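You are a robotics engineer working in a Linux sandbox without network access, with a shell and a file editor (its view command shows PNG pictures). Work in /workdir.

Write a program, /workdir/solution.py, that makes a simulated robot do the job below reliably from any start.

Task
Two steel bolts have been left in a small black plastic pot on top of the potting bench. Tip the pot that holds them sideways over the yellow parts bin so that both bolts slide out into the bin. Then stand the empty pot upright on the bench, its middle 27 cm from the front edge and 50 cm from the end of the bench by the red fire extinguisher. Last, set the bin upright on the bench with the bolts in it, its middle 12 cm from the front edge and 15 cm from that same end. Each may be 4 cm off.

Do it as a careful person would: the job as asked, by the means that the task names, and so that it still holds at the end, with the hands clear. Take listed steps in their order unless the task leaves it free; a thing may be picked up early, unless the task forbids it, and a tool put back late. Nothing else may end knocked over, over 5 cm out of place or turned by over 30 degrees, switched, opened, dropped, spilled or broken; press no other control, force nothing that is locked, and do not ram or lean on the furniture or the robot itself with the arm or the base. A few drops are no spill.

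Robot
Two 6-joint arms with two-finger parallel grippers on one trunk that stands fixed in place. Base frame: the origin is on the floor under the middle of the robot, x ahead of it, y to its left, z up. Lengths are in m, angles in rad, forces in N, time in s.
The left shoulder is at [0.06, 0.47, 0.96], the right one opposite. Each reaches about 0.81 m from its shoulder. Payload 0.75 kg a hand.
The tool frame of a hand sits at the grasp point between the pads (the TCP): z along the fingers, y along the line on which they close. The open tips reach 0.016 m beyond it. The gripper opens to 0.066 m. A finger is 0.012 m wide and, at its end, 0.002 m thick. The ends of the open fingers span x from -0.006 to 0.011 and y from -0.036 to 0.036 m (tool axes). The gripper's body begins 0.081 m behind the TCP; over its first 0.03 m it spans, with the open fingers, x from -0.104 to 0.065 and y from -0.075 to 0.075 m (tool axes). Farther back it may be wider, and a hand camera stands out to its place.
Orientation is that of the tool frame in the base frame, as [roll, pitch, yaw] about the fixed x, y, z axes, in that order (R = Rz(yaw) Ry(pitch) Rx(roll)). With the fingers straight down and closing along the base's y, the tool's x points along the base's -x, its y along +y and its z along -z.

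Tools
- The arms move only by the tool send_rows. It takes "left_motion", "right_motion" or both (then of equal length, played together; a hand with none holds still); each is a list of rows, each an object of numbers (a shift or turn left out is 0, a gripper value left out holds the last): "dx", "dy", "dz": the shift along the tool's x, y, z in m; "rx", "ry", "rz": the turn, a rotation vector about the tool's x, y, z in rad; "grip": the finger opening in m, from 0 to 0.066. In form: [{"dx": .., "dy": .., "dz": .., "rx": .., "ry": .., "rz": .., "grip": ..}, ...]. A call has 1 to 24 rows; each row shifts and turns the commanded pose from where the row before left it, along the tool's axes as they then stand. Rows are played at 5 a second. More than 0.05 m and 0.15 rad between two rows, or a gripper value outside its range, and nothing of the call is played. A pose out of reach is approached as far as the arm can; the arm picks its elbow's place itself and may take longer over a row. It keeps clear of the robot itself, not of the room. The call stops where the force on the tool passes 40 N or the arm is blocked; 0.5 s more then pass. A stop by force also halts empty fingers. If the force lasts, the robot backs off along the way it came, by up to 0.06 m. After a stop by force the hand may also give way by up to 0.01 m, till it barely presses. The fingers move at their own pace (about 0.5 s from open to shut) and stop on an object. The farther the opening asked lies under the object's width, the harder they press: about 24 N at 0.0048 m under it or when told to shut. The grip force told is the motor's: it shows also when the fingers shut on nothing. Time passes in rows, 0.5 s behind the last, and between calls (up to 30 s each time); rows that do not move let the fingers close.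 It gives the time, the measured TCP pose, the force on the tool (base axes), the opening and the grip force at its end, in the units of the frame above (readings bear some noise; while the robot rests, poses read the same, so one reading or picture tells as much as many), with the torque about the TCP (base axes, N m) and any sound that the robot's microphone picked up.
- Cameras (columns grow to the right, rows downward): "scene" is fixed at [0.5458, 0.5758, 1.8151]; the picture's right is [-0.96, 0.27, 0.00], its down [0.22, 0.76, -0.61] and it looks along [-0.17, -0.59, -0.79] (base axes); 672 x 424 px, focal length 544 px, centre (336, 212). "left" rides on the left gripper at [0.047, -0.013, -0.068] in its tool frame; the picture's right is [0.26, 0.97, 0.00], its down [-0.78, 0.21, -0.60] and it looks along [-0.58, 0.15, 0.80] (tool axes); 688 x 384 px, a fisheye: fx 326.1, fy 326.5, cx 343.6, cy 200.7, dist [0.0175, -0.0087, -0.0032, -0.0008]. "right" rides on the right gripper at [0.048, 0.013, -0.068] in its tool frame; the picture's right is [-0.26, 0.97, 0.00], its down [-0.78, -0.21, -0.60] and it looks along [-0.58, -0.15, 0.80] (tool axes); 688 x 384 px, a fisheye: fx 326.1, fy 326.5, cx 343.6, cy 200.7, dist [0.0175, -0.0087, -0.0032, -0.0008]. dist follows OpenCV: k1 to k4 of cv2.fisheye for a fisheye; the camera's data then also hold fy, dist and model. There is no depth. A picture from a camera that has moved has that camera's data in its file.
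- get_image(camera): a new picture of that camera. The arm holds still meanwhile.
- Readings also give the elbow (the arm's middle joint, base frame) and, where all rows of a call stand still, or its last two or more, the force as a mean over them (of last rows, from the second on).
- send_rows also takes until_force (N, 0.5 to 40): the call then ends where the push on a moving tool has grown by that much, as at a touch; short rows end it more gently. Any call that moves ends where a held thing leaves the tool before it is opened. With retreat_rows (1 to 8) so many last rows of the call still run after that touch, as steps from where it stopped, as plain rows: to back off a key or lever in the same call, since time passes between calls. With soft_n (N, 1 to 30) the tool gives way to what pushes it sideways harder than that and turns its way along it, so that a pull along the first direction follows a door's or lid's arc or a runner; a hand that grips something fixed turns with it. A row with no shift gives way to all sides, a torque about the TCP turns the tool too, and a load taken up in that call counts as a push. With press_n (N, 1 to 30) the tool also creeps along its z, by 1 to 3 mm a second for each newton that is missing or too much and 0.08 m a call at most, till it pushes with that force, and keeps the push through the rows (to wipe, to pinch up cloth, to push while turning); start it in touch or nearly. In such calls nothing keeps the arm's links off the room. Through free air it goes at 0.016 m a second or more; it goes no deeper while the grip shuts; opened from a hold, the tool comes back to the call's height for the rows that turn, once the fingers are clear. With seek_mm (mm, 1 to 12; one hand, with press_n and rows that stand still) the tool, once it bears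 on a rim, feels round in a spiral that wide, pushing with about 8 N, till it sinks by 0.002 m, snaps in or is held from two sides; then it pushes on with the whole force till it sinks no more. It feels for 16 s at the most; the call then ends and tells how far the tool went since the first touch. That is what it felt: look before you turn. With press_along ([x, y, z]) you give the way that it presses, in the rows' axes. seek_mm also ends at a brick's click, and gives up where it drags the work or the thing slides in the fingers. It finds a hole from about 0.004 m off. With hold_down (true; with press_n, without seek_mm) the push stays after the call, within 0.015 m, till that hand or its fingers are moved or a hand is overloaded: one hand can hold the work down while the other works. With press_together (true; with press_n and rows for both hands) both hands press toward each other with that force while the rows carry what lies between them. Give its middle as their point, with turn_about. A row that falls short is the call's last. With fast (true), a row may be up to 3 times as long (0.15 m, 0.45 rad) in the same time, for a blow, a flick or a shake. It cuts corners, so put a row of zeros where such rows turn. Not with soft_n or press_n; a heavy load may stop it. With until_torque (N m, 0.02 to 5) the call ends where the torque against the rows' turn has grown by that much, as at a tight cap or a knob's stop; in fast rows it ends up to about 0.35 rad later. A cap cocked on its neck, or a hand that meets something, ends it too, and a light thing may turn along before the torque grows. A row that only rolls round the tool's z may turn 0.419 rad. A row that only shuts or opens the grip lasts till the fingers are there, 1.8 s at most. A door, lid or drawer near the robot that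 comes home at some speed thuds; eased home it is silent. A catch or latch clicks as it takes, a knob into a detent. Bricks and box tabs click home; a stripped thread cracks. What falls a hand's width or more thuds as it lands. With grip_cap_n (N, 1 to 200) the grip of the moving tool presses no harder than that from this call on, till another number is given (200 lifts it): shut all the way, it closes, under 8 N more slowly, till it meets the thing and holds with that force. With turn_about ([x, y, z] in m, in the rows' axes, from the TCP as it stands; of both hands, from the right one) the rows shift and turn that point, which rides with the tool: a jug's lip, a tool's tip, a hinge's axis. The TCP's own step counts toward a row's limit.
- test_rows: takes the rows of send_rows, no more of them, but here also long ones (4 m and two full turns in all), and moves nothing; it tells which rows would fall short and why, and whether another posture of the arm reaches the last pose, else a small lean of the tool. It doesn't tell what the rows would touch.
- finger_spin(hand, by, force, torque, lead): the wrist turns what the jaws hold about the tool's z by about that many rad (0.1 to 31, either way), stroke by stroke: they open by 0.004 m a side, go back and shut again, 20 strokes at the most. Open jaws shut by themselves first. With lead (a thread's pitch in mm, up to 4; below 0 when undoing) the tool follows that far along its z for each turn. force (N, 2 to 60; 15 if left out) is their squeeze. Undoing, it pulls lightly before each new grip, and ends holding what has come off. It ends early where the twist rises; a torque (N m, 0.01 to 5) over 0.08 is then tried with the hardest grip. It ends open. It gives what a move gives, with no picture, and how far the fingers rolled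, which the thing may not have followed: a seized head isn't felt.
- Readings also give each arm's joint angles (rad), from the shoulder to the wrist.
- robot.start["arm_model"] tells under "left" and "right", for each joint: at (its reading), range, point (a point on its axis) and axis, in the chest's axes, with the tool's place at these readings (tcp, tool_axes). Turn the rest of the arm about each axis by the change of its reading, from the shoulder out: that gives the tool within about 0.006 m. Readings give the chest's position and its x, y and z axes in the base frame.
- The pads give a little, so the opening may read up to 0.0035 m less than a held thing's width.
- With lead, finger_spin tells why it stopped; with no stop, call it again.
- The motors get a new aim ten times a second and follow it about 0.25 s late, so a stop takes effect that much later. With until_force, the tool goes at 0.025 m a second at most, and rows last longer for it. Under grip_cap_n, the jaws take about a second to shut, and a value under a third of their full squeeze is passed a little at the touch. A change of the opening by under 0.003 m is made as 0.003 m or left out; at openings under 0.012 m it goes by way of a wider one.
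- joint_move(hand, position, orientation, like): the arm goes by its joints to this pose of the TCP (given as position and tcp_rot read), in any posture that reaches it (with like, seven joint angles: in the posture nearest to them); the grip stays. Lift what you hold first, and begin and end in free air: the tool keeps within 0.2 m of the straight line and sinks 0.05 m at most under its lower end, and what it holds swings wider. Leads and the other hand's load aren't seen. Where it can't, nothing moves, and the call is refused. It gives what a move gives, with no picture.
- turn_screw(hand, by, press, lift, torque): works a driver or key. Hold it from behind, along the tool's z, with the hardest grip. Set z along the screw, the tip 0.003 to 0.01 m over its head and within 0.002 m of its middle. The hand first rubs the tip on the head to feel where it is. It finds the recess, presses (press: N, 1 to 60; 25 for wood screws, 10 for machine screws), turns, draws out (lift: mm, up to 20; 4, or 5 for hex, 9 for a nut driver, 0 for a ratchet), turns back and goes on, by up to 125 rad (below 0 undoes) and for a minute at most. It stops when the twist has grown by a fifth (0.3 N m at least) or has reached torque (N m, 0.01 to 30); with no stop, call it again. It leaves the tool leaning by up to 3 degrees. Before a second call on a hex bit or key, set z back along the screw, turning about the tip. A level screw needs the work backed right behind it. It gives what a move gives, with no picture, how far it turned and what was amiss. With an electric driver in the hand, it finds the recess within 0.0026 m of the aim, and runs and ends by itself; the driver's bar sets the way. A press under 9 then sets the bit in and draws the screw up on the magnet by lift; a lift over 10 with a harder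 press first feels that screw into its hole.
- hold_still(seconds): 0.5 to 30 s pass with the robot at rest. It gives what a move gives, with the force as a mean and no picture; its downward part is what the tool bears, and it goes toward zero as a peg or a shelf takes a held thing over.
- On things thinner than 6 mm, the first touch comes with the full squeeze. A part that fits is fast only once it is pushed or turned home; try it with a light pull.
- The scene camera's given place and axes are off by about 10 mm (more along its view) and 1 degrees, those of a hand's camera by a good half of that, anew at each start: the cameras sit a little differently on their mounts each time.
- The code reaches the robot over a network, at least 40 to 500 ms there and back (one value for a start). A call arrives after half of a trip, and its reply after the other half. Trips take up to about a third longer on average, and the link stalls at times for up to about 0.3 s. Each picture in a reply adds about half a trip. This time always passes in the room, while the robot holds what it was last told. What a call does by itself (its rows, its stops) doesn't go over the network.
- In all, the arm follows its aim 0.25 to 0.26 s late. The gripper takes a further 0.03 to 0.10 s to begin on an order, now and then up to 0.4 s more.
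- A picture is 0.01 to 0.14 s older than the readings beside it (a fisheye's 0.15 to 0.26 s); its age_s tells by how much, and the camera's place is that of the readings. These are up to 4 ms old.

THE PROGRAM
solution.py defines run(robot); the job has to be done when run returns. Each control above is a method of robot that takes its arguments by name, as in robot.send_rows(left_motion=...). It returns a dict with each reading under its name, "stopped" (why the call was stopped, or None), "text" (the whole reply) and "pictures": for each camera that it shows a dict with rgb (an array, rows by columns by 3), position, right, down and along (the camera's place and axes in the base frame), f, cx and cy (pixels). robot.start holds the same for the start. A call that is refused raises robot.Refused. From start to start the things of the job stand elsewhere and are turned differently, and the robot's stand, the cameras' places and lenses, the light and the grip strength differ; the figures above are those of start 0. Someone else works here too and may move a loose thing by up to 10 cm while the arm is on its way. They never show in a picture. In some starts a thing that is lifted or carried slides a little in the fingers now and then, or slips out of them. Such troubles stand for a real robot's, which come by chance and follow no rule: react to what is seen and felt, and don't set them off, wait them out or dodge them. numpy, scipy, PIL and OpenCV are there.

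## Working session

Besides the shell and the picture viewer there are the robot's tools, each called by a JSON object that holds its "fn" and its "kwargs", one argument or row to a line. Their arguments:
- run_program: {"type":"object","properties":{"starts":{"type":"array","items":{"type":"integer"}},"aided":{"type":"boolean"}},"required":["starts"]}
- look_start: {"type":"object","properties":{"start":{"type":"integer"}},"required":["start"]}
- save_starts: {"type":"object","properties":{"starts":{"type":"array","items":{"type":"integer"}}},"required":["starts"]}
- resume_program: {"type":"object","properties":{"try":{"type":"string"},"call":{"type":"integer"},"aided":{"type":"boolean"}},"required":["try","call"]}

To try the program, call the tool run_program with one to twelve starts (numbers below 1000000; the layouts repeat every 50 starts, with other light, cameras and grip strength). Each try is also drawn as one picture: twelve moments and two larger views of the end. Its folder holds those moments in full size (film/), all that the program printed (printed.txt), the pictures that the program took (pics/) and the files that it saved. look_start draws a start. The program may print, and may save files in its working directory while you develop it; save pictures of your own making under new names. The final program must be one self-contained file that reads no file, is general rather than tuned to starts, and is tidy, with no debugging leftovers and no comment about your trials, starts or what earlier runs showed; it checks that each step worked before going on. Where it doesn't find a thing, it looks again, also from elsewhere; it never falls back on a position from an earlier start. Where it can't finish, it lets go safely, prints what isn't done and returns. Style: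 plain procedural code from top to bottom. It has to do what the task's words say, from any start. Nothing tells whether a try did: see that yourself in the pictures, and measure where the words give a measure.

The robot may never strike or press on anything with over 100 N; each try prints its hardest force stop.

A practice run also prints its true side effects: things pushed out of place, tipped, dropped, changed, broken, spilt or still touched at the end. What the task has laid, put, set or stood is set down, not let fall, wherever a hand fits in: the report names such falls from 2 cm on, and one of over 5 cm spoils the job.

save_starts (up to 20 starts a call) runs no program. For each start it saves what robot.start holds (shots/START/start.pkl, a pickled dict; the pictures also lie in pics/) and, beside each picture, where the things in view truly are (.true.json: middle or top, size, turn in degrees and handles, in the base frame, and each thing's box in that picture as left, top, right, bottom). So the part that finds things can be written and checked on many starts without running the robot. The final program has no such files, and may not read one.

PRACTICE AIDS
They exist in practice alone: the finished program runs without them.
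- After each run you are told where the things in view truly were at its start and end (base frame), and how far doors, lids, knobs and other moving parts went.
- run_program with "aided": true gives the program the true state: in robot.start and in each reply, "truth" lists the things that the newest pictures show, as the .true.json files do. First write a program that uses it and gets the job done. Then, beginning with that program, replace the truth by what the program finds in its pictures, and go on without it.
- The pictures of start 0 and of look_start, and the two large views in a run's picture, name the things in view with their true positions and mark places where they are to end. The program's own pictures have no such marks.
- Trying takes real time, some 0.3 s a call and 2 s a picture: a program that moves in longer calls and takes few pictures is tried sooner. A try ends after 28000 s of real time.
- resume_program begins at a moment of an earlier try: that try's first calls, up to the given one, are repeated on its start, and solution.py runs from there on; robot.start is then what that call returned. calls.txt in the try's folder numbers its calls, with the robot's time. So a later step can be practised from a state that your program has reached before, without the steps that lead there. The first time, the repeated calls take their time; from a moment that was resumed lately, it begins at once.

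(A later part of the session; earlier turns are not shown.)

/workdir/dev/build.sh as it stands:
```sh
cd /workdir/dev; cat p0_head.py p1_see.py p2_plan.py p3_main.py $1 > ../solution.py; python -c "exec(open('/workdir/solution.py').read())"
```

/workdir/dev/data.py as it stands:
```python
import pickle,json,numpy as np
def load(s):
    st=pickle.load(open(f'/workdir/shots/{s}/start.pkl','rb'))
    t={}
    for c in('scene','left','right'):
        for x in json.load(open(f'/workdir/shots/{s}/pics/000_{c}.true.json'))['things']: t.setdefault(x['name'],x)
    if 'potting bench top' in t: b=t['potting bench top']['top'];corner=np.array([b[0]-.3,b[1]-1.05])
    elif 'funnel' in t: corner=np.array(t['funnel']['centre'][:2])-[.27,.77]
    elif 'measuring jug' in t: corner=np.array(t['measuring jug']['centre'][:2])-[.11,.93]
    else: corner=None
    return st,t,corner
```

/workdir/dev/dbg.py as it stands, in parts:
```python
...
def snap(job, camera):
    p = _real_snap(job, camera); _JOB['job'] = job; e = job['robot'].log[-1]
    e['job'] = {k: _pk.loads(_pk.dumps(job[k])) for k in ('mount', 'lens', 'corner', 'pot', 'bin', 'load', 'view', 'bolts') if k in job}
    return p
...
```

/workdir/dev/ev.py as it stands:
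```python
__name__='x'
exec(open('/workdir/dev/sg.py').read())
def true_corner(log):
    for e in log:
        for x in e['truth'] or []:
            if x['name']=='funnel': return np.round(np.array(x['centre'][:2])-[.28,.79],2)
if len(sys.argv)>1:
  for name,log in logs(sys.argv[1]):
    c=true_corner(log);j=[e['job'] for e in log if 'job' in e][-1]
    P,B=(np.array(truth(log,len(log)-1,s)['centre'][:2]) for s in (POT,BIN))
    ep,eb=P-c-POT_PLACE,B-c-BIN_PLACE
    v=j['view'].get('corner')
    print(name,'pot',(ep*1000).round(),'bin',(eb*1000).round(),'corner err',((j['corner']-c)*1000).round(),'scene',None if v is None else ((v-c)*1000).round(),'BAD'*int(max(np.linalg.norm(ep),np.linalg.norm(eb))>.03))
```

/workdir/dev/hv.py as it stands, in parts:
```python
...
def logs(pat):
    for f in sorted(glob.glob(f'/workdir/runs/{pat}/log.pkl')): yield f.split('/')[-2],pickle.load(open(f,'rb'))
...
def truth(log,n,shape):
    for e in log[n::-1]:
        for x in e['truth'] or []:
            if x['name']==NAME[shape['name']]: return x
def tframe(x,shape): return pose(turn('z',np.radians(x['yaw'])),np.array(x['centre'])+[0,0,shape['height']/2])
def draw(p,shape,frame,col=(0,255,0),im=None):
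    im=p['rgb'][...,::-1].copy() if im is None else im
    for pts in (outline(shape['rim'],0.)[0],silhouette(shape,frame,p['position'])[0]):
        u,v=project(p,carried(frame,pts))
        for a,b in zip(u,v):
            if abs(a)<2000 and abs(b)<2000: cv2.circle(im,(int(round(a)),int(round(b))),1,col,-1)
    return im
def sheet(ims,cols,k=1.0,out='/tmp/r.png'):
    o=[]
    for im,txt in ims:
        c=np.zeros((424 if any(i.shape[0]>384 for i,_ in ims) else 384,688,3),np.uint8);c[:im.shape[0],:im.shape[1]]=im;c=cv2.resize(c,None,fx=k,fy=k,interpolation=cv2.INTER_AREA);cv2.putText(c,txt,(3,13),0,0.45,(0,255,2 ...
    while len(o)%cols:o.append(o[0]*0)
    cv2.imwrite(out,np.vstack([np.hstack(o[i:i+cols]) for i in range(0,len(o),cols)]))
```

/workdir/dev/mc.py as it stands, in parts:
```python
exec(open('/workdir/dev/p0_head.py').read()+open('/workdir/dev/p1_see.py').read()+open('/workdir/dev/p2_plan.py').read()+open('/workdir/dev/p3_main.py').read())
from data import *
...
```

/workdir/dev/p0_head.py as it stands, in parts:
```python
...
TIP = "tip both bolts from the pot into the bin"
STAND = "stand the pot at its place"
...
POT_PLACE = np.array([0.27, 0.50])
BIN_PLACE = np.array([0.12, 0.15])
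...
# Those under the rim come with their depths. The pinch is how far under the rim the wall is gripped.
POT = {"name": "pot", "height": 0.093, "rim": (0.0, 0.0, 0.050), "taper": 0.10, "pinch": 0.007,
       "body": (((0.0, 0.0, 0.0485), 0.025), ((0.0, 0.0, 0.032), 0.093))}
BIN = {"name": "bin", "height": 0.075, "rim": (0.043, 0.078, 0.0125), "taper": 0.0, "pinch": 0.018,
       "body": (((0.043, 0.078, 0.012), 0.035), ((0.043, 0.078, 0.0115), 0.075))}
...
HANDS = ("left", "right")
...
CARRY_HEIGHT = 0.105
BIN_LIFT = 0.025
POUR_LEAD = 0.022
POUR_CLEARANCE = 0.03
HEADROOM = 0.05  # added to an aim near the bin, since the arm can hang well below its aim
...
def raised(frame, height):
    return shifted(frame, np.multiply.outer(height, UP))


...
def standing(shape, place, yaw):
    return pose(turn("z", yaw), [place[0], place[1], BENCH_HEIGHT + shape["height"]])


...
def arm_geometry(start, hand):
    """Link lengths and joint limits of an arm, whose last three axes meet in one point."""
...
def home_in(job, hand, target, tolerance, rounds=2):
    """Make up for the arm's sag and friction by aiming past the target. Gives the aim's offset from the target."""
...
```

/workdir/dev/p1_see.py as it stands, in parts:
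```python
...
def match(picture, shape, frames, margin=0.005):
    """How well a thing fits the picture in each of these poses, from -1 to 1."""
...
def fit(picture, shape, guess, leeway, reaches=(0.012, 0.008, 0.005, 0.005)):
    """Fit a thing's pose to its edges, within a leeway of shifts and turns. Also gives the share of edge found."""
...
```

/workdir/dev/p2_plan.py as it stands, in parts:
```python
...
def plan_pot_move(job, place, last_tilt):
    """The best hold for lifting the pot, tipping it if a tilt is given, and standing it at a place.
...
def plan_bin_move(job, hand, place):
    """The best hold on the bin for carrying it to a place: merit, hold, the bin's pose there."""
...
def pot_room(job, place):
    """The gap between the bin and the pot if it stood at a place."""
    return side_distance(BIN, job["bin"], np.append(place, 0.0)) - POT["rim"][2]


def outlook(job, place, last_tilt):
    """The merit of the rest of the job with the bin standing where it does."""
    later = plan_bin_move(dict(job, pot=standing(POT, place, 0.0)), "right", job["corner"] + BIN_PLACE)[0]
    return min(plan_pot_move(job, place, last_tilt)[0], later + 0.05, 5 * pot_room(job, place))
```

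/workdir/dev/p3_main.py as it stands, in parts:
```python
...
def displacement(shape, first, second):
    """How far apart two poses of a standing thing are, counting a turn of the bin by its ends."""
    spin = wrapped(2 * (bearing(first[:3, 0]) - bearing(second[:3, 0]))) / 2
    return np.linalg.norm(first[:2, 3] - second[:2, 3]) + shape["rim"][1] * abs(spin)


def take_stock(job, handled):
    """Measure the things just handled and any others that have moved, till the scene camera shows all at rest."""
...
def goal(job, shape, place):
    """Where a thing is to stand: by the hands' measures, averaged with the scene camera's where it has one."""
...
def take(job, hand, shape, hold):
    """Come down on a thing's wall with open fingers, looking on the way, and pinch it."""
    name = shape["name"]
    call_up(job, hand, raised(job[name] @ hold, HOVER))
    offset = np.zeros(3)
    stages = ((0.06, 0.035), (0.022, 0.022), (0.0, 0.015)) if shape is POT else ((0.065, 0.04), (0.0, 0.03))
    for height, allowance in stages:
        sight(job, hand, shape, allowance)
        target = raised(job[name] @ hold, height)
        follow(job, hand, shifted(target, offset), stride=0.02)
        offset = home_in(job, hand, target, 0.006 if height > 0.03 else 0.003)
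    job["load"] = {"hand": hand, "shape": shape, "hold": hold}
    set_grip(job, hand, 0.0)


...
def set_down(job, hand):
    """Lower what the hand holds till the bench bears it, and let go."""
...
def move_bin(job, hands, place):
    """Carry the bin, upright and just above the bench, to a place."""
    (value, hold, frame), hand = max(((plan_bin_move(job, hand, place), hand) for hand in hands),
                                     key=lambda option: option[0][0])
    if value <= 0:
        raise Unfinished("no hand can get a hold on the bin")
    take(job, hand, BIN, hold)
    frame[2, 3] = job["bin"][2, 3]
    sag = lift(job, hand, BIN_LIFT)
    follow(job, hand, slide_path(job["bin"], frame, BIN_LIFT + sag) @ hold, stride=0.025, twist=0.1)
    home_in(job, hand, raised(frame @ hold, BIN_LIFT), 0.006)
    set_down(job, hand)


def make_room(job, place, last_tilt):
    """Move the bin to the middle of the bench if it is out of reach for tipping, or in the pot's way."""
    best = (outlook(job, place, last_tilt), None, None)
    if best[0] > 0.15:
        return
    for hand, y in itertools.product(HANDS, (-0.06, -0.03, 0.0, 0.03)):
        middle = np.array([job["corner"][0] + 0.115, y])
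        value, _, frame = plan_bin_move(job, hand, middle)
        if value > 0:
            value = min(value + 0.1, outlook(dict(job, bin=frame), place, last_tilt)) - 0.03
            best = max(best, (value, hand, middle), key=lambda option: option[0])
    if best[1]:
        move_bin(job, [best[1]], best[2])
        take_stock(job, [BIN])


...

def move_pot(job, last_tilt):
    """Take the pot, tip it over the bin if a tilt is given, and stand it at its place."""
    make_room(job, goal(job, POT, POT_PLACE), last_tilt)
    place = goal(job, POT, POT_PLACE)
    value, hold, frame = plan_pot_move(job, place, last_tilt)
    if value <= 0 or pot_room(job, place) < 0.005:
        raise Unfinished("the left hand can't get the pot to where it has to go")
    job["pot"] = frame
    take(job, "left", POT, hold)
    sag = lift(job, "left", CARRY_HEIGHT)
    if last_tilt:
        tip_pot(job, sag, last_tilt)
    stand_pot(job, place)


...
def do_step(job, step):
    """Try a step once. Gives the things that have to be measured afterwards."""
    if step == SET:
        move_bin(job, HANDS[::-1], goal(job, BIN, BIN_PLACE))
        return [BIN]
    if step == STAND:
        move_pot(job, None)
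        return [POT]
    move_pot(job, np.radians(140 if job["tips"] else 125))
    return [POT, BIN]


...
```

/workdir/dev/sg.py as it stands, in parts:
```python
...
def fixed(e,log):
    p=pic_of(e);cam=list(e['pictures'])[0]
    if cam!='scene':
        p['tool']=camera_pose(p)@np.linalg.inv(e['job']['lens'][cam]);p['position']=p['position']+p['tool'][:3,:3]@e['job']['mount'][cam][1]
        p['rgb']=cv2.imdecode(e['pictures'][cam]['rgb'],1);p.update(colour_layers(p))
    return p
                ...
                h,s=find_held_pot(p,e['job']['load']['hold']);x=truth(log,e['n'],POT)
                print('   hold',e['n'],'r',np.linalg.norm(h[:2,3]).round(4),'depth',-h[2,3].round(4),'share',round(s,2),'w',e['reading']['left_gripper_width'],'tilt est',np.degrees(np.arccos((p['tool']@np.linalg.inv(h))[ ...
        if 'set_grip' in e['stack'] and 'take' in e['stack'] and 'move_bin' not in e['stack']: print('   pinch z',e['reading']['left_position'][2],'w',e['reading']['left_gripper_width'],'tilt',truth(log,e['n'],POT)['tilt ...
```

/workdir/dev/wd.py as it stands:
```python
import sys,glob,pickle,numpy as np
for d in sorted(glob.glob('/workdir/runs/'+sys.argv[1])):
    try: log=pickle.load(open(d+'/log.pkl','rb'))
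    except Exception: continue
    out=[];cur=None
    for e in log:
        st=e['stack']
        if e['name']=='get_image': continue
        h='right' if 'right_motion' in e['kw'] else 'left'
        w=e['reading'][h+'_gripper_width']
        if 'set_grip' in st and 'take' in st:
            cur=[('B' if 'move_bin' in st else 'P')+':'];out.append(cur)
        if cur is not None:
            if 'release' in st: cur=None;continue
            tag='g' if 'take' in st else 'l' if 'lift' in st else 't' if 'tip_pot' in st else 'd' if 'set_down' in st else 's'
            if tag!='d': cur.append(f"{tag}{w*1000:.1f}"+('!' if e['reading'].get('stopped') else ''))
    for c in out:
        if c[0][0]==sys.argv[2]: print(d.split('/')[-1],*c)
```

```bash
cd /workdir/dev; python wd.py '01[1-4]*' P | cut -c1-150; python wd.py '01[5-8]*' B | cut -c1-100 | grep -v 'g2.. l2.. l2.. s2..$' | head -50; python - <<'E'
from data import *
import numpy as np
R=[]
for s in range(50):
    st,t,c=load(s)
    if c is None: continue
    R.append(np.r_[np.array(t['parts bin']['centre'][:2])-c[:2],np.array(t['nursery pot']['centre'][:2])-c[:2]])
R=np.array(R);print(R.min(0),R.max(0));print(np.sort(R[:,0]).round(3))
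E
```

```text
011_start21 P: g7.7 s6.5 s6.5 s5.8 s5.8 s5.8 s5.8 s5.8 s5.8 s5.6 s2.6 s2.6 s2.6 s2.4 s2.4 s40.5 s40.5 s66.0 s66.0 s66.0 g66.0 g66.0 g66.0
011_start22 P: g12.2 s8.8 s8.8 s8.6 s8.6 s8.5 s8.5 s8.5 s8.5 s8.5 s8.5 s8.5 s8.5 s8.5 s8.5 s8.3 s40.3 s40.3 s66.0 s66.0 s66.0 g66.0 g66.0 g66.0
011_start3 P: g10.4 s7.6 s7.6 s7.2 s7.2 s7.2 s7.2 s7.2 s7.2 s7.2 s6.1 s6.1 s6.1 s6.1 s6.1 s6.1 s6.1 s40.0 s40.0 s65.9 s65.9 s65.9 g65.9 g65.9 g65.9 g6
011_start31 P: g4.2 s3.8 s3.5 s3.5 s3.5 s3.5 s3.5 s3.5 s3.5 s3.5 s3.2 s3.2 s3.2 s3.2 s3.2 s3.2 s40.3 s40.3 s66.1 s66.1 g66.1 g66.1 g66.1 g66.1
011_start34 P: g2.6 s2.6 s2.6 s2.3 s2.3 s2.3 s2.3 s2.3 s2.3 s2.3 s2.3 s2.3 s2.3 s2.3 s2.3 s2.3 s40.3 s40.3 s66.1 s66.1 s66.1 g66.1 g66.1 g66.1 g66.1
011_start45 P: g8.1 s7.5 s0.0! s0.0 s0.0 s0.0 s0.0 s0.0 s0.0 s0.0 s0.0 s0.0 s0.0 s0.0 s0.0 s0.0 s0.0 s0.0 s0.0 s0.0 s0.0 s0.0 s0.0 s39.9 s39.9 s66.0 s
011_start6 P: g16.3 s16.3 s16.3 s15.9 s15.9 s15.9 s15.9 s15.9 s15.9 s15.9 s7.8 s7.4 s7.4 s7.4 s7.4 s7.4 s7.4 s7.4 s7.4 s40.3 s40.3 s65.9 s65.9 s65.9 g
011_start8 P: g6.4 s5.6 s5.5 s5.5 s5.5 s5.5 s5.5 s5.5 s5.5 s5.5 s5.5 s5.3 s5.3 s5.5 s5.3 s5.3 s5.3 s5.3 s40.3 s40.3 s66.0 s66.0 g66.0 g66.0 g66.0 g66.
012_start45 P: g9.0 l0.0!
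012_start45 P: g8.7 l8.1 t8.1 t8.1 t8.1 t7.5 t7.5 t7.5 s7.2 s7.2 s6.6 s6.6
012_start6 P: g8.9 l7.0 t5.6 t5.6 t5.6 t5.6 t5.6 t5.6 s3.0 s3.0 s3.0 s3.0
013_start0 P: g3.8 l3.8 t3.8 t3.8 t3.8 t3.8 t3.8 t3.5 s1.9 s1.9 s1.9 s1.9 s1.9
013_start22 P: g12.7 l6.2 t6.1 t6.1 t6.1 t6.1 t6.1 t5.3 s5.3 s5.2 s5.2
013_start24 P: g16.6 l16.6 l16.6 t14.4 t14.1 t14.1 t14.1 t14.1 t14.1 t14.1 t14.1 s14.1 s14.1 s14.1 s14.1 s14.1
013_start3 P: g11.2 l7.6 t5.8 t5.8 t5.8 t4.0 t4.0 t2.9 s2.5 s2.5 s2.5 s2.5
013_start31 P: g11.5 l8.0 s8.0 s8.0 s8.0
013_start31 P: g11.5 l7.7 t7.7 t7.7 t7.7 t7.7 t7.7 t7.7 s7.7 s7.7 s7.7
013_start52 P: g8.9 l7.8 t6.5 t6.5 t6.5 t6.5 t6.6 t6.6 s6.6 s6.6 s6.6 s6.6 s6.6
013_start67 P: g12.3 l8.7 l8.7 t8.4 t8.4 t8.4 t8.4 t8.4 t8.4 s8.4 s8.4 s8.4
013_start71 P: g7.5 l4.9 t4.7 t4.7 t4.7 t3.4 t3.4 t3.4 s2.9 s2.9 s2.6 s2.6 s2.6
014_start10 P: g8.4 l7.2 t5.2 t5.2 t5.2 t5.2 t5.2 t4.3 s4.3 s3.5 s3.5 s3.5 s3.5
014_start11 P: g8.2 l7.4 t7.4 t7.4 t7.4 t7.4 t7.4 t7.4 s7.4 s7.0 s7.0
014_start12 P: g7.9 l7.7 t7.5 t7.5 t7.5 t7.5 t7.5 t7.5 s7.5 s7.5 s7.5
014_start13 P: g10.1 l0.0!
014_start13 P: g8.5 l6.2 t6.2 t5.5 t5.5 t5.5 t5.5 t5.7 s5.5 s5.5 s5.5 s5.5 s5.5
014_start14 P: g7.8 l6.5 l6.2 t6.2 t3.2 t3.2 t3.0 t3.0 t3.0 t3.0 t3.0 s3.0 s2.4 s2.4 s2.4
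014_start22 P: g9.1 l8.5 t8.3 t8.5 t8.3 t8.5 t8.5 t8.3 s8.3 s8.2 s8.3 s8.3 s8.3
014_start24 P: g7.8 l5.9 l5.9 t4.1 t3.7 t3.7 t3.3 t3.3 t3.0 t3.0 t3.0 s3.0 s3.0 s2.6 s2.6 s2.6
014_start31 P: g8.8 l8.8 l8.8 t8.8 t8.8 t8.8 t8.8 t8.8 t8.8 s8.8 s8.8 s8.8 s8.8 s8.8
014_start4 P: g6.1 l4.9 l4.9 t4.9 t4.9 t4.9 t4.9 t4.9 t4.9 s4.9 s4.9 s4.9
014_start7 P: g9.0 l7.6 l7.6 t7.6 t7.6 t7.6 t7.6 t7.6 t7.6 t7.3 s7.0 s7.0 s6.7 s6.7 s6.7
014_start9 P: g12.0 l0.0!
014_start9 P: g8.6 l8.3 t7.7 t7.7 t7.7 t7.7 t7.7 t6.7 s6.4 s6.4 s6.2 s6.4 s6.4
015_start15 B: g2.3 l2.3 s2.3
015_start15 B: g2.3 l2.3 l2.3 s2.3 s2.3
015_start17 B: g2.5 l2.5 s2.5 s2.5
015_start18 B: g2.2 l2.2 s2.2 s2.2
015_start19 B: g2.2 l2.2 s2.2 s2.2
015_start19 B: g2.4 l2.2 s2.2
015_start20 B: g2.2 l2.2 l2.2 s2.2 s2.2
015_start23 B: g2.3 l2.1 s2.1
015_start25 B: g2.2 l2.2 l2.2 s2.2 s2.2 s2.2
015_start26 B: g2.4 l2.4 l2.4 s2.4 s2.4 s2.4
015_start27 B: g2.6 l2.2 s2.2 s2.2
015_start5 B: g2.2 l2.2 s2.2
016_start1 B: g2.2 l2.2 s2.2 s2.2
016_start2 B: g2.4 l2.2 s2.2 s2.2
016_start21 B: g2.6 l2.6 s2.6
016_start29 B: g2.2 l2.2 s2.2
016_start30 B: g2.3 l2.2 s2.2
016_start30 B: g2.3 l2.3 s2.2
016_start33 B: g2.5 l2.5 s2.5
016_start4 B: g2.3 l2.3 s2.3 s2.3
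016_start8 B: g4.4 l2.3 l2.3 s2.3 s2.3
017_start28 B: g2.4 l2.0 l2.0 s2.0 s2.0
018_start15 B: g2.3 l2.3 l2.3 s2.3 s2.3
018_start24 B: g2.6 l2.6 s2.6 s2.6
018_start26 B: g2.4 l2.4 s2.4 s2.4 s2.4
018_start26 B: g2.4 l2.4 l2.4 s2.4 s2.4
018_start36 B: g2.4 l2.4 s2.4
018_start37 B: g2.9 l2.4 l2.4 s2.4 s2.4
018_start37 B: g2.4 l2.4 s2.4 s2.4
018_start38 B: g2.5 l2.5 l2.5 s2.5 s2.5
018_start39 B: g2.7 l2.4 l3.6 s0.0!
018_start39 B: g2.7 l2.4 l2.4 s2.4 s2.4
018_start39 B: g2.4 l2.4 l2.4 s2.4 s2.4
018_start40 B: g2.5 l2.2 s2.2 s2.2
018_start41 B: g2.3 l2.3 s2.3
018_start42 B: g2.5 l2.2 l2.2 s2.5 s2.5
018_start6 B: g2.2 l2.2 l2.2 s2.2 s2.2
[0.049 0.22  0.065 0.473] [0.169 0.425 0.163 0.59 ]
[0.049 0.061 0.062 0.068 0.073 0.074 0.075 0.079 0.085 0.085 0.087 0.092
 0.095 0.103 0.103 0.103 0.105 0.105 0.107 0.108 0.111 0.115 0.115 0.117
 0.117 0.117 0.12  0.129 0.13  0.13  0.131 0.136 0.138 0.138 0.141 0.152
 0.152 0.154 0.16  0.161 0.169 0.169]
```

```bash
cd /workdir/dev; python - <<'E'
import re
def sub(f,a,b):
    s=open(f).read();assert s.count(a)==1,(f,a,s.count(a));open(f,'w').write(s.replace(a,b))
sub('p0_head.py','"taper": 0.10, "pinch": 0.007,','"taper": 0.10, "pinch": 0.012,')
sub('p0_head.py','BIN_LIFT = 0.025\n','BIN_LIFT = 0.025\nEDGE_MARGIN = 0.055  # how far from the bench\'s edges the bin\'s middle has to be for the bolts to fall into it\n')
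sub('p3_main.py','''    stages = ((0.06, 0.035), (0.022, 0.022), (0.0, 0.015)) if shape is POT else ((0.065, 0.04), (0.0, 0.03))
    for height, allowance in stages:
''','''    heights, allowances = ((0.065, 0.027, 0.0), (0.035, 0.022, 0.015)) if shape is POT else \\
        ((0.075, 0.042, 0.0), (0.04, 0.025, 0.02))
    for height, allowance in zip(heights, allowances):
''')
sub('p3_main.py','''    take(job, hand, BIN, hold)
    frame[2, 3] = job["bin"][2, 3]
''','''    take(job, hand, BIN, hold)
    snap(job, hand)
    frame[2, 3] = job["bin"][2, 3]
''')
sub('p3_main.py','''    home_in(job, hand, raised(frame @ hold, BIN_LIFT), 0.006)
    set_down(job, hand)
''','''    home_in(job, hand, raised(frame @ hold, BIN_LIFT), 0.006)
    snap(job, hand)
    set_down(job, hand)
''')
sub('p3_main.py','''def make_room(job, place, last_tilt):
    """Move the bin to the middle of the bench if it is out of reach for tipping, or in the pot's way."""
    best = (outlook(job, place, last_tilt), None, None)
    if best[0] > 0.15:
        return
''','''def make_room(job, place, last_tilt):
    """Move the bin to the middle of the bench if it stands badly for the pot's step. Tells whether it did."""
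    best = (outlook(job, place, last_tilt), None, None)
    if best[0] > 0.08:
        return False
''')
sub('p3_main.py','''        move_bin(job, [best[1]], best[2])
        take_stock(job, [BIN])
''','''        move_bin(job, [best[1]], best[2])
    return best[1] is not None
''')
sub('p3_main.py','''def move_pot(job, last_tilt):
    """Take the pot, tip it over the bin if a tilt is given, and stand it at its place."""
    make_room(job, goal(job, POT, POT_PLACE), last_tilt)
    place = goal(job, POT, POT_PLACE)
    value, hold, frame = plan_pot_move(job, place, last_tilt)
    if value <= 0 or pot_room(job, place) < 0.005:
''','''def move_pot(job, place, last_tilt):
    """Take the pot, tip it over the bin if a tilt is given, and stand it at a place."""
    value, hold, frame = plan_pot_move(job, place, last_tilt)
    if value <= 0 or pot_room(job, place) < 0.005 or (last_tilt and footing(job) < -0.015):
''')
sub('p3_main.py','''    if step == STAND:
        move_pot(job, None)
        return [POT]
    move_pot(job, np.radians(140 if job["tips"] else 125))
    return [POT, BIN]
''','''    place = goal(job, POT, POT_PLACE)
    last_tilt = np.radians(140 if job["tips"] else 125) if step == TIP else None
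    if make_room(job, place, last_tilt):
        return [BIN]
    move_pot(job, place, last_tilt)
    return [POT, BIN] if last_tilt else [POT]
''')
sub('p2_plan.py','''def outlook(job, place, last_tilt):''','''def footing(job):
    """How much farther from the bench's edges the bin stands than it needs to."""
    return (job["bin"][:2, 3] - job["corner"]).min() - EDGE_MARGIN


def outlook(job, place, last_tilt):''')
sub('p2_plan.py','later + 0.05, 5 * pot_room(job, place))','later + 0.05, 5 * pot_room(job, place), 10 * footing(job))')
E
cat > ol.py <<'E'
__name__='x'
exec(open('/workdir/dev/mc.py').read())
import time
def two(s):
    st,t,c=load(s)
    if c is None: c=np.array({3:[.33,-.28],6:[.38,-.28],18:[.33,-.28],20:[.28,-.33],25:[.38,-.33],29:[.33,-.28],32:[.28,-.28],48:[.38,-.28]}[s])
    job=dict(arms={h:arm_geometry(st,h) for h in HANDS},corner=c-[.01,.02],view={},tips=0)
    job['pot']=standing(POT,t['nursery pot']['centre'],0.);job['bin']=standing(BIN,t['parts bin']['centre'],np.radians(t['parts bin']['yaw']))
    place=job['corner']+POT_PLACE;t0=time.time()
    later = plan_bin_move(dict(job, pot=standing(POT, place, 0.0)), "right", job["corner"] + BIN_PLACE)[0]
    return s,plan_pot_move(job,place,np.radians(125))[0],later+.05,5*pot_room(job,place),10*footing(job),time.time()-t0
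import multiprocessing as mp
R=[two(s) for s in eval(sys.argv[1])]
for r in R:
    if min(r[1:5])<.16: print(r[0],np.array(r[1:]))
E
(OMP_NUM_THREADS=1 python ol.py 'range(25)' > /tmp/a.txt & OMP_NUM_THREADS=1 python ol.py 'range(25,50)' > /tmp/b.txt; wait); cat /tmp/a.txt /tmp/b.txt; sh build.sh dbg.py
```

```text
0 [0.005 0.33  0.493 1.07  0.555]
3 [0.    0.05  0.136 1.09  0.698]
6 [0.    0.05  0.094 1.06  0.555]
7 [0.005 0.346 0.745 0.6   0.772]
10 [0.144 0.332 0.416 0.72  0.509]
11 [0.045 0.338 0.612 0.58  0.592]
14 [0.193 0.325 0.127 0.58  0.185]
15 [0.    0.33  0.441 0.91  0.928]
19 [0.181 0.23  0.066 0.7   0.284]
22 [ 0.058  0.083 -0.019  1.24   0.315]
23 [0.127 0.346 0.639 0.4   0.638]
24 [ 0.164  0.076 -0.034  1.07   0.408]
25 [0.233 0.264 0.14  0.78  0.68 ]
26 [0.005 0.337 0.644 0.86  1.053]
27 [0.142 0.346 0.584 0.47  0.97 ]
28 [0.067 0.332 0.427 1.16  0.836]
29 [0.131 0.269 0.473 1.18  0.943]
30 [0.199 0.346 0.685 0.16  0.576]
31 [0.    0.346 0.833 0.85  1.11 ]
35 [0.028 0.346 0.625 0.93  0.602]
38 [0.274 0.346 0.754 0.04  0.156]
39 [0.088 0.179 0.37  0.7   0.464]
44 [0.138 0.332 0.623 0.72  0.528]
45 [0.    0.346 0.727 1.09  0.98 ]
```

{"fn": "run_program", "kwargs": {
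  "starts": [6,24,26,28,19,29,42,43,44,46,47,48],
  "aided": true
}}

```text
start 6: the program ran to its end; ended at 197 s after 121 calls; force stops 0; side effects: none; picture: runs/019_start6/film.png
truly, at the start (base frame, m): nursery pot middle [0.512, 0.312, 0.926], turned 0.0 degrees; parts bin middle [0.531, 0.139, 0.917], turned 35.0 degrees; medium hex bolt middle [0.511, 0.315, 0.893], turned 26.0 degrees; medium hex bolt middle [0.516, 0.32, 0.902], turned -24.0 degrees
truly, at the end (base frame, m): nursery pot middle [0.646, 0.209, 0.927], turned -25.0 degrees; parts bin middle [0.49, -0.159, 0.917], turned 21.0 degrees; medium hex bolt middle [0.507, -0.149, 0.89], turned -130.0 degrees; medium hex bolt middle [0.514, -0.202, 0.892], turned -88.0 degrees
Done: both bolts are in the bin, and the pot and the bin stand at their places
corner [ 0.369 -0.303] tips 1 bolts {'bin': 2, 'pot': 0}

start 24: the program ran to its end; ended at 231 s after 127 calls; force stops 0; side effects: none; picture: runs/019_start24/film.png
truly, at the start (base frame, m): nursery pot middle [0.512, 0.239, 0.926], turned 0.0 degrees; parts bin middle [0.532, 0.061, 0.917], turned 89.0 degrees; medium hex bolt middle [0.511, 0.242, 0.893], turned 26.0 degrees; medium hex bolt middle [0.516, 0.247, 0.902], turned -24.0 degrees; measuring jug middle [0.49, 0.6, 0.952], turned -90.0 degrees; funnel middle [0.65, 0.44, 0.942], turned 0.0 degrees; clay pot middle [0.48, 0.8, 0.927], turned 0.0 degrees
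truly, at the end (base frame, m): nursery pot middle [0.641, 0.145, 0.927], turned 10.0 degrees; parts bin middle [0.485, -0.2, 0.917], turned 89.0 degrees; medium hex bolt middle [0.537, -0.16, 0.892], turned 2.0 degrees; medium hex bolt middle [0.497, -0.175, 0.892], turned 132.0 degrees; funnel middle [0.65, 0.44, 0.942], turned 0.0 degrees
Done: both bolts are in the bin, and the pot and the bin stand at their places
corner [ 0.364 -0.352] tips 1 bolts {'bin': 2, 'pot': 0}

start 26: the program ran to its end; ended at 281 s after 154 calls; force stops 0; side effects: none; picture: runs/019_start26/film.png
truly, at the start (base frame, m): nursery pot middle [0.462, 0.163, 0.926], turned 0.0 degrees; parts bin middle [0.461, -0.097, 0.917], turned 114.0 degrees; medium hex bolt middle [0.461, 0.166, 0.893], turned 26.0 degrees; medium hex bolt middle [0.466, 0.171, 0.902], turned -24.0 degrees; potting bench top top [0.63, 0.72, 0.88], turned 0.0 degrees; measuring jug middle [0.44, 0.6, 0.952], turned -90.0 degrees; funnel middle [0.6, 0.44, 0.942], turned 0.0 degrees; clay pot middle [0.43, 0.8, 0.927], turned 0.0 degrees; plant food cap middle [0.72, 0.58, 1.038], turned -90.0 degrees
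truly, at the end (base frame, m): nursery pot middle [0.588, 0.133, 0.927], turned 62.0 degrees; parts bin middle [0.435, -0.215, 0.917], turned 97.0 degrees; medium hex bolt middle [0.499, -0.221, 0.889], turned 56.0 degrees; medium hex bolt middle [0.455, -0.198, 0.892], turned -102.0 degrees
  [59 t=114.5] do_step>move_pot>lift>follow stopped in row 7 (left hand): the held thing left the tool; the comman
Setback: stopped in row 7 (left hand): the held thing left the tool; the commanded pose is now the measured one
Done: both bolts are in the bin, and the pot and the bin stand at their places
corner [ 0.321 -0.365] tips 1 bolts {'bin': 2, 'pot': 0}

start 28: the program ran to its end; ended at 210 s after 128 calls; force stops 0; side effects: none; picture: runs/019_start28/film.png
truly, at the start (base frame, m): nursery pot middle [0.462, 0.119, 0.926], turned 0.0 degrees; parts bin middle [0.491, -0.071, 0.917], turned -135.0 degrees; medium hex bolt middle [0.461, 0.122, 0.893], turned 26.0 degrees; medium hex bolt middle [0.466, 0.127, 0.902], turned -24.0 degrees; potting bench top top [0.63, 0.67, 0.88], turned 0.0 degrees; measuring jug middle [0.44, 0.55, 0.952], turned -90.0 degrees; clay pot middle [0.43, 0.75, 0.927], turned 0.0 degrees; funnel middle [0.6, 0.39, 0.942], turned 0.0 degrees; plant food cap middle [0.72, 0.53, 1.038], turned -90.0 degrees
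truly, at the end (base frame, m): nursery pot middle [0.585, 0.094, 0.927], turned -3.0 degrees; parts bin middle [0.436, -0.251, 0.917], turned -140.0 degrees; medium hex bolt middle [0.417, -0.229, 0.888], turned 17.0 degrees; medium hex bolt middle [0.443, -0.246, 0.892], turned 57.0 degrees; funnel middle [0.6, 0.39, 0.942], turned 0.0 degrees
Done: both bolts are in the bin, and the pot and the bin stand at their places
corner [ 0.313 -0.405] tips 1 bolts {'bin': 2, 'pot': 0}

start 19: the program ran to its end; ended at 204 s after 119 calls; force stops 0; side effects: none; picture: runs/019_start19/film.png
truly, at the start (base frame, m): nursery pot middle [0.412, 0.201, 0.926], turned 0.0 degrees; parts bin middle [0.395, 0.025, 0.917], turned 139.0 degrees; medium hex bolt middle [0.411, 0.204, 0.893], turned 26.0 degrees; medium hex bolt middle [0.416, 0.209, 0.902], turned -24.0 degrees; potting bench top top [0.58, 0.67, 0.88], turned 0.0 degrees; measuring jug middle [0.39, 0.55, 0.952], turned -90.0 degrees; funnel middle [0.55, 0.39, 0.942], turned 0.0 degrees; clay pot middle [0.38, 0.75, 0.927], turned 0.0 degrees; plant food cap middle [0.67, 0.53, 1.038], turned -90.0 degrees; plant food bottle middle [0.67, 0.53, 0.955], turned -90.0 degrees
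truly, at the end (base frame, m): nursery pot middle [0.55, 0.102, 0.927], turned -1.0 degrees; parts bin middle [0.404, -0.254, 0.917], turned 141.0 degrees; medium hex bolt middle [0.445, -0.212, 0.889], turned 54.0 degrees; medium hex bolt middle [0.398, -0.203, 0.89], turned -128.0 degrees
Done: both bolts are in the bin, and the pot and the bin stand at their places
corner [ 0.274 -0.401] tips 1 bolts {'bin': 2, 'pot': 0}

start 29: the program ran to its end; ended at 141 s after 87 calls; force stops 0; side effects: none; picture: runs/019_start29/film.png
truly, at the start (base frame, m): nursery pot middle [0.462, 0.237, 0.926], turned 0.0 degrees; parts bin middle [0.493, -0.022, 0.917], turned -39.0 degrees; medium hex bolt middle [0.461, 0.24, 0.893], turned 26.0 degrees; medium hex bolt middle [0.466, 0.245, 0.902], turned -24.0 degrees
truly, at the end (base frame, m): nursery pot middle [0.587, 0.169, 0.927], turned 0.0 degrees; parts bin middle [0.436, -0.186, 0.917], turned -33.0 degrees; medium hex bolt middle [0.426, -0.216, 0.89], turned -11.0 degrees; medium hex bolt middle [0.462, -0.21, 0.89], turned 74.0 degrees
Done: both bolts are in the bin, and the pot and the bin stand at their places
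corner [ 0.307 -0.341] tips 1 bolts {'bin': 2, 'pot': 0}

start 42: the program ran to its end; ended at 171 s after 94 calls; force stops 0; side effects: none; picture: runs/019_start42/film.png
truly, at the start (base frame, m): nursery pot middle [0.422, 0.203, 0.926], turned 0.0 degrees; parts bin middle [0.403, 0.005, 0.917], turned -80.0 degrees; medium hex bolt middle [0.421, 0.206, 0.893], turned 26.0 degrees; medium hex bolt middle [0.426, 0.211, 0.902], turned -24.0 degrees; potting bench top top [0.63, 0.72, 0.88], turned 0.0 degrees; measuring jug middle [0.44, 0.6, 0.952], turned -90.0 degrees; funnel middle [0.6, 0.44, 0.942], turned 0.0 degrees; clay pot middle [0.43, 0.8, 0.927], turned 0.0 degrees; plant food cap middle [0.72, 0.58, 1.038], turned -90.0 degrees
truly, at the end (base frame, m): nursery pot middle [0.579, 0.15, 0.927], turned 13.0 degrees; parts bin middle [0.435, -0.189, 0.917], turned -80.0 degrees; medium hex bolt middle [0.415, -0.185, 0.894], turned -120.0 degrees; medium hex bolt middle [0.385, -0.215, 0.892], turned 46.0 degrees; funnel middle [0.6, 0.44, 0.942], turned 0.0 degrees
Done: both bolts are in the bin, and the pot and the bin stand at their places
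corner [ 0.316 -0.346] tips 1 bolts {'bin': 2, 'pot': 0}

start 43: the program ran to its end; ended at 163 s after 88 calls; force stops 0; side effects: none; picture: runs/019_start43/film.png
truly, at the start (base frame, m): nursery pot middle [0.397, 0.253, 0.926], turned 0.0 degrees; parts bin middle [0.398, -0.024, 0.917], turned -92.0 degrees; medium hex bolt middle [0.396, 0.256, 0.893], turned 26.0 degrees; medium hex bolt middle [0.401, 0.261, 0.902], turned -24.0 degrees; potting bench top top [0.63, 0.77, 0.88], turned 0.0 degrees; measuring jug middle [0.44, 0.65, 0.952], turned -90.0 degrees; funnel middle [0.6, 0.49, 0.942], turned 0.0 degrees
truly, at the end (base frame, m): nursery pot middle [0.587, 0.203, 0.927], turned 7.0 degrees; parts bin middle [0.44, -0.143, 0.917], turned -99.0 degrees; medium hex bolt middle [0.378, -0.16, 0.889], turned -49.0 degrees; medium hex bolt middle [0.412, -0.132, 0.892], turned -99.0 degrees; funnel middle [0.6, 0.49, 0.942], turned 0.0 degrees
Done: both bolts are in the bin, and the pot and the bin stand at their places
corner [ 0.323 -0.292] tips 1 bolts {'bin': 2, 'pot': 0}

start 44: the program ran to its end; ended at 206 s after 96 calls; force stops 0; side effects: none; picture: runs/019_start44/film.png
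truly, at the start (base frame, m): nursery pot middle [0.512, 0.205, 0.926], turned 0.0 degrees; parts bin middle [0.497, -0.027, 0.917], turned -81.0 degrees; medium hex bolt middle [0.511, 0.208, 0.893], turned 26.0 degrees; medium hex bolt middle [0.516, 0.213, 0.902], turned -24.0 degrees; potting bench top top [0.68, 0.77, 0.88], turned 0.0 degrees; measuring jug middle [0.49, 0.65, 0.952], turned -90.0 degrees; funnel middle [0.65, 0.49, 0.942], turned 0.0 degrees
truly, at the end (base frame, m): nursery pot middle [0.64, 0.198, 0.927], turned 20.0 degrees; parts bin middle [0.496, -0.147, 0.917], turned -83.0 degrees; medium hex bolt middle [0.54, -0.171, 0.89], turned 3.0 degrees; medium hex bolt middle [0.559, -0.132, 0.892], turned 109.0 degrees
Done: both bolts are in the bin, and the pot and the bin stand at their places
corner [ 0.367 -0.307] tips 1 bolts {'bin': 2, 'pot': 0}

start 46: the program ran to its end; ended at 143 s after 89 calls; force stops 0; side effects: none; picture: runs/019_start46/film.png
truly, at the start (base frame, m): nursery pot middle [0.395, 0.203, 0.926], turned 0.0 degrees; parts bin middle [0.405, -0.015, 0.917], turned -176.0 degrees; medium hex bolt middle [0.394, 0.206, 0.893], turned 26.0 degrees; medium hex bolt middle [0.399, 0.211, 0.902], turned -24.0 degrees; potting bench top top [0.63, 0.72, 0.88], turned 0.0 degrees; measuring jug middle [0.44, 0.6, 0.952], turned -90.0 degrees; funnel middle [0.6, 0.44, 0.942], turned 0.0 degrees; clay pot middle [0.43, 0.8, 0.927], turned 0.0 degrees; plant food cap middle [0.72, 0.58, 1.038], turned -90.0 degrees
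truly, at the end (base frame, m): nursery pot middle [0.583, 0.171, 0.927], turned 3.0 degrees; parts bin middle [0.436, -0.181, 0.917], turned -170.0 degrees; medium hex bolt middle [0.416, -0.195, 0.89], turned -24.0 degrees; medium hex bolt middle [0.425, -0.133, 0.89], turned -52.0 degrees; measuring jug middle [0.44, 0.6, 0.952], turned -90.0 degrees
Done: both bolts are in the bin, and the pot and the bin stand at their places
corner [ 0.308 -0.33 ] tips 1 bolts {'bin': 2, 'pot': 0}

start 47: the program ran to its end; ended at 168 s after 91 calls; force stops 0; side effects: none; picture: runs/019_start47/film.png
truly, at the start (base frame, m): nursery pot middle [0.401, 0.203, 0.926], turned 0.0 degrees; parts bin middle [0.435, -0.029, 0.917], turned 63.0 degrees; medium hex bolt middle [0.4, 0.206, 0.893], turned 26.0 degrees; medium hex bolt middle [0.405, 0.211, 0.902], turned -24.0 degrees; potting bench top top [0.63, 0.72, 0.88], turned 0.0 degrees; measuring jug middle [0.44, 0.6, 0.952], turned -90.0 degrees; funnel middle [0.6, 0.44, 0.942], turned 0.0 degrees; clay pot middle [0.43, 0.8, 0.927], turned 0.0 degrees; plant food cap middle [0.72, 0.58, 1.038], turned -90.0 degrees
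truly, at the end (base frame, m): nursery pot middle [0.586, 0.152, 0.927], turned 6.0 degrees; parts bin middle [0.439, -0.203, 0.917], turned 56.0 degrees; medium hex bolt middle [0.403, -0.151, 0.89], turned 61.0 degrees; medium hex bolt middle [0.377, -0.18, 0.89], turned -96.0 degrees
Done: both bolts are in the bin, and the pot and the bin stand at their places
corner [ 0.322 -0.348] tips 1 bolts {'bin': 2, 'pot': 0}

start 48: the program ran to its end; ended at 218 s after 120 calls; force stops 0; side effects: none; picture: runs/019_start48/film.png
truly, at the start (base frame, m): nursery pot middle [0.512, 0.251, 0.926], turned 0.0 degrees; parts bin middle [0.493, 0.069, 0.917], turned -156.0 degrees; medium hex bolt middle [0.511, 0.254, 0.893], turned 26.0 degrees; medium hex bolt middle [0.516, 0.259, 0.902], turned -24.0 degrees
truly, at the end (base frame, m): nursery pot middle [0.638, 0.135, 0.927], turned -39.0 degrees; parts bin middle [0.498, -0.216, 0.917], turned -172.0 degrees; medium hex bolt middle [0.48, -0.227, 0.892], turned 57.0 degrees; medium hex bolt middle [0.483, -0.26, 0.89], turned 9.0 degrees; funnel middle [0.65, 0.44, 0.942], turned 0.0 degrees
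Done: both bolts are in the bin, and the pot and the bin stand at their places
corner [ 0.371 -0.367] tips 1 bolts {'bin': 2, 'pot': 0}
```

```bash
cd /workdir/dev; python wd.py '019*' P | cut -c1-150; python ev.py '019*'; OMP_NUM_THREADS=1 python sg.py '019*' 2>/dev/null | grep -v sight | tr '\n' ' ' | sed 's/019_/\n/g; s/  */ /g; s/share//g; s/tilt est//g'
```

```text
019_start19 P: g7.0 l5.3 l5.3 t4.9 t4.9 t4.9 t4.9 t4.9 t4.6 s4.4 s4.4 s4.4 s4.4 s4.4
019_start24 P: g9.2 l6.3 l5.9 t4.1 t4.1 t4.1 t4.1 t4.1 t4.1 s4.1 s3.0 s3.0 s3.0
019_start26 P: g12.7 l0.0!
019_start26 P: g12.3 l8.9 l8.9 t8.9 t8.9 t8.9 t8.9 t8.9 t8.9 s7.6 s7.6 s7.6
019_start28 P: g11.9 l8.8 l8.8 t8.5 t8.5 t8.5 t8.5 t8.5 t8.5 s8.5 s8.5 s8.5 s8.5 s8.5
019_start29 P: g11.5 l8.4 t7.6 t7.6 t7.6 t7.6 t7.6 t7.6 s7.6 s7.6 s7.6 s7.1
019_start42 P: g9.0 l7.3 t7.3 t7.3 t7.3 t7.3 t7.3 t7.3 s7.3 s7.3 s6.7 s6.7
019_start43 P: g12.6 l8.4 t8.4 t8.1 t8.1 t8.1 t8.1 t8.1 s8.1 s8.1 s8.1 s8.1
019_start44 P: g7.0 l5.3 l5.3 t4.9 t4.9 t4.9 t4.8 t4.8 t4.8 s4.6 s4.6 s4.4 s4.4
019_start46 P: g12.4 l8.8 t8.6 t8.6 t8.6 t8.6 t8.6 t8.4 s8.4 s8.4 s8.4 s8.4
019_start47 P: g13.9 l8.8 t8.6 t8.6 t8.8 t8.8 t8.8 t8.6 s8.6 s8.6 s8.6 s8.6
019_start48 P: g8.7 l8.2 t8.2 t8.2 t8.2 t8.2 t8.2 t8.2 s8.2 s8.2 s8.0
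019_start6 P: g8.9 l7.4 t7.0 t7.0 t7.0 t7.0 t7.0 t7.0 s5.2 s5.2 s5.2 s5.2 s5.2
019_start19 pot [10.  2.] bin [14. -4.] corner err [ 4. -1.] scene [  3. -19.] 
019_start24 pot [ 1. -5.] bin [-5. -0.] corner err [-6. -2.] scene [  5. -23.] 
019_start26 pot [ -2. -17.] bin [ -5. -15.] corner err [  1. -15.] scene [-12. 156.] 
019_start28 pot [-5. -6.] bin [-4. -1.] corner err [-7. -5.] scene [  0. -34.] 
019_start29 pot [-3. 19.] bin [-4. 14.] corner err [-13.   9.] scene [-5. 41.] 
019_start42 pot [-11.   0.] bin [-5. 11.] corner err [-4.  4.] scene [-19.  27.] 
019_start43 pot [-3.  3.] bin [0. 7.] corner err [3. 8.] scene [-7. 26.] 
019_start44 pot [ 0. -2.] bin [6. 3.] corner err [-3. -7.] scene [-32.   6.] 
019_start46 pot [-7. 21.] bin [-4. 19.] corner err [-12.  20.] scene [11. 23.] 
019_start47 pot [-4.  2.] bin [-1. -3.] corner err [2. 2.] scene [2. 6.] 
019_start48 pot [ -2. -15.] bin [  8. -16.] corner err [  1. -17.] scene [-14. -35.] 
019_start6 pot [6. 9.] bin [ 0. -9.] corner err [-1. -3.] scene [-9. 12.] 

start19 pinch z 0.9648 w 0.007 tilt 2 hold 56 r 0.0417 depth 0.0088  0.73 w 0.0053  3.0 true 5 hold 67 r 0.0419 depth 0.0096  0.62 w 0.0044  2.0 true 4 
start24 pinch z 0.9566 w 0.0092 tilt 7 hold 60 r 0.0402 depth 0.0173  0.58 w 0.0059  10.0 true 10 hold 71 r 0.04 depth 0.0174  0.48 w 0.0041  7.0 true 5 
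start26 pinch z 0.9606 w 0.0127 tilt 3 pinch z 0.9568 w 0.0123 tilt 5 hold 83 r 0.0408 depth 0.0147  0.58 w 0.0089  3.0 true 3 hold 94 r 0.041 depth 0.0173  0.5 w 0.0076  6.0 true 7 
start28 pinch z 0.9591 w 0.0119 tilt 5 hold 59 r 0.0422 depth 0.0096  0.52 w 0.0088  7.0 true 7 hold 70 r 0.0421 depth 0.0116  0.5 w 0.0085  2.0 true 5 
start29 pinch z 0.9604 w 0.0115 tilt 2 hold 25 r 0.0427 depth 0.0096  0.52 w 0.0084  3.0 true 5 hold 36 r 0.0429 depth 0.0111  0.54 w 0.0076  4.0 true 4 
start42 pinch z 0.957 w 0.009 tilt 5 hold 24 r 0.0413 depth 0.0126  0.71 w 0.0073  2.0 true 6 hold 35 r 0.0403 depth 0.0126  0.67 w 0.0073  3.0 true 3 
start43 pinch z 0.961 w 0.0126 tilt 4 hold 24 r 0.0433 depth 0.0158  0.44 w 0.0084  2.0 true 6 hold 35 r 0.0423 depth 0.0176  0.54 w 0.0081  2.0 true 4 
start44 pinch z 0.9591 w 0.007 tilt 3 hold 25 r 0.0415 depth 0.0111  0.67 w 0.0053  5.0 true 6 hold 36 r 0.0414 depth 0.0104  0.69 w 0.0046  1.0 true 1 
start46 pinch z 0.9586 w 0.0124 tilt 4 hold 23 r 0.0425 depth 0.0086  0.42 w 0.0088  9.0 true 5 hold 34 r 0.0422 depth 0.0123  0.56 w 0.0084  6.0 true 5 
start47 pinch z 0.9571 w 0.0139 tilt 4 hold 24 r 0.0448 depth 0.028  0.38 w 0.0088  15.0 true 6 hold 35 r 0.0414 depth 0.0167  0.48 w 0.0086  20.0 true 19 
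start48 pinch z 0.9604 w 0.0087 tilt 3 hold 58 r 0.042 depth 0.013  0.5 w 0.0082  4.0 true 3 hold 66 r 0.0421 depth 0.0115  0.54 w 0.0082  1.0 true 2 
start6 pinch z 0.9616 w 0.0089 tilt 2 hold 55 r 0.0424 depth 0.0108  0.58 w 0.0074  4.0 true 8 hold 66 r 0.0427 depth 0.0115  0.54 w 0.0052  7.0 true 4 
```

```bash
cd /workdir/dev; cat > bh.py <<'E'
__name__='x'
exec(open('/workdir/dev/sg.py').read())
ims=[]
for name,log in logs(sys.argv[1]):
    for e in log:
        if e['name']=='get_image' and e['stack'][-3]=='move_bin':
            p=fixed(e,log);hold=e['job']['load']['hold'];exp=p['tool']@np.linalg.inv(hold)
            t=tframe(truth(log,e['n'],BIN),BIN)
            f,sh=fit(p,BIN,exp,np.array([.02,.02,.008,.06,.06,.2]))
            im=draw(p,BIN,f);im=draw(p,BIN,exp,(0,0,255),im)
            txt=f"{name[4:]} {e['n']} m_exp {match(p,BIN,exp):.2f} m_fit {match(p,BIN,f):.2f} sh {sh:.2f} d{displacement(BIN,exp,f)*1000:.0f} e_exp{displacement(BIN,exp,t)*1000:.0f} e_fit{displacement(BIN,t,f)*1000:.0f}"
            print(txt);ims.append((im,txt))
sheet(ims[::2][:16],4,.7)
E
OMP_NUM_THREADS=1 python bh.py '019*'
```

```text
start19 24 m_exp -0.03 m_fit -0.03 sh 0.00 d0 e_exp9 e_fit9
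start19 27 m_exp -0.05 m_fit -0.05 sh 0.00 d0 e_exp12 e_fit12
start19 103 m_exp 0.14 m_fit 0.19 sh 0.17 d3 e_exp12 e_fit13
start19 108 m_exp 0.04 m_fit 0.04 sh 0.00 d0 e_exp10 e_fit10
start24 28 m_exp 0.07 m_fit 0.21 sh 0.23 d5 e_exp8 e_fit8
start24 32 m_exp -0.02 m_fit -0.02 sh 0.00 d0 e_exp9 e_fit9
start24 106 m_exp 0.39 m_fit 0.38 sh 0.27 d2 e_exp9 e_fit11
start24 110 m_exp -0.06 m_fit -0.06 sh 0.00 d0 e_exp9 e_fit9
start26 28 m_exp 0.11 m_fit 0.11 sh 0.00 d0 e_exp11 e_fit11
start26 33 m_exp 0.10 m_fit 0.10 sh 0.00 d0 e_exp11 e_fit11
start26 129 m_exp 0.22 m_fit 0.22 sh 0.00 d0 e_exp14 e_fit14
start26 132 m_exp 0.24 m_fit 0.26 sh 0.19 d3 e_exp11 e_fit11
start28 26 m_exp 0.32 m_fit 0.32 sh 0.21 d3 e_exp6 e_fit7
start28 31 m_exp 0.28 m_fit 0.32 sh 0.21 d3 e_exp8 e_fit9
start28 109 m_exp 0.27 m_fit 0.27 sh 0.00 d0 e_exp7 e_fit7
start28 112 m_exp 0.27 m_fit 0.26 sh 0.19 d1 e_exp7 e_fit7
start29 70 m_exp 0.17 m_fit 0.26 sh 0.21 d1 e_exp10 e_fit10
start29 73 m_exp -0.02 m_fit -0.02 sh 0.00 d0 e_exp10 e_fit10
start42 74 m_exp 0.22 m_fit 0.21 sh 0.12 d17 e_exp10 e_fit26
start42 78 m_exp 0.07 m_fit 0.07 sh 0.00 d0 e_exp9 e_fit9
start43 70 m_exp 0.24 m_fit 0.24 sh 0.21 d4 e_exp12 e_fit11
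start43 73 m_exp 0.09 m_fit 0.23 sh 0.21 d2 e_exp11 e_fit12
start44 72 m_exp 0.06 m_fit 0.18 sh 0.19 d2 e_exp3 e_fit3
start44 76 m_exp 0.05 m_fit 0.15 sh 0.19 d5 e_exp3 e_fit6
start46 69 m_exp -0.15 m_fit -0.15 sh 0.00 d0 e_exp15 e_fit15
start46 73 m_exp -0.16 m_fit -0.16 sh 0.00 d0 e_exp12 e_fit12
start47 72 m_exp 0.23 m_fit 0.27 sh 0.25 d3 e_exp7 e_fit10
start47 76 m_exp 0.10 m_fit 0.26 sh 0.25 d2 e_exp8 e_fit9
start48 23 m_exp 0.11 m_fit 0.11 sh 0.00 d0 e_exp10 e_fit10
start48 28 m_exp 0.10 m_fit 0.10 sh 0.00 d0 e_exp9 e_fit9
start48 101 m_exp -0.08 m_fit 0.32 sh 0.35 d3 e_exp7 e_fit8
start48 105 m_exp -0.06 m_fit -0.06 sh 0.00 d0 e_exp5 e_fit5
start6 25 m_exp 0.05 m_fit 0.30 sh 0.25 d5 e_exp10 e_fit14
start6 29 m_exp -0.03 m_fit 0.57 sh 0.56 d5 e_exp15 e_fit15
start6 102 m_exp 0.03 m_fit 0.03 sh 0.00 d0 e_exp2 e_fit2
start6 106 m_exp 0.04 m_fit 0.04 sh 0.00 d0 e_exp2 e_fit2
```

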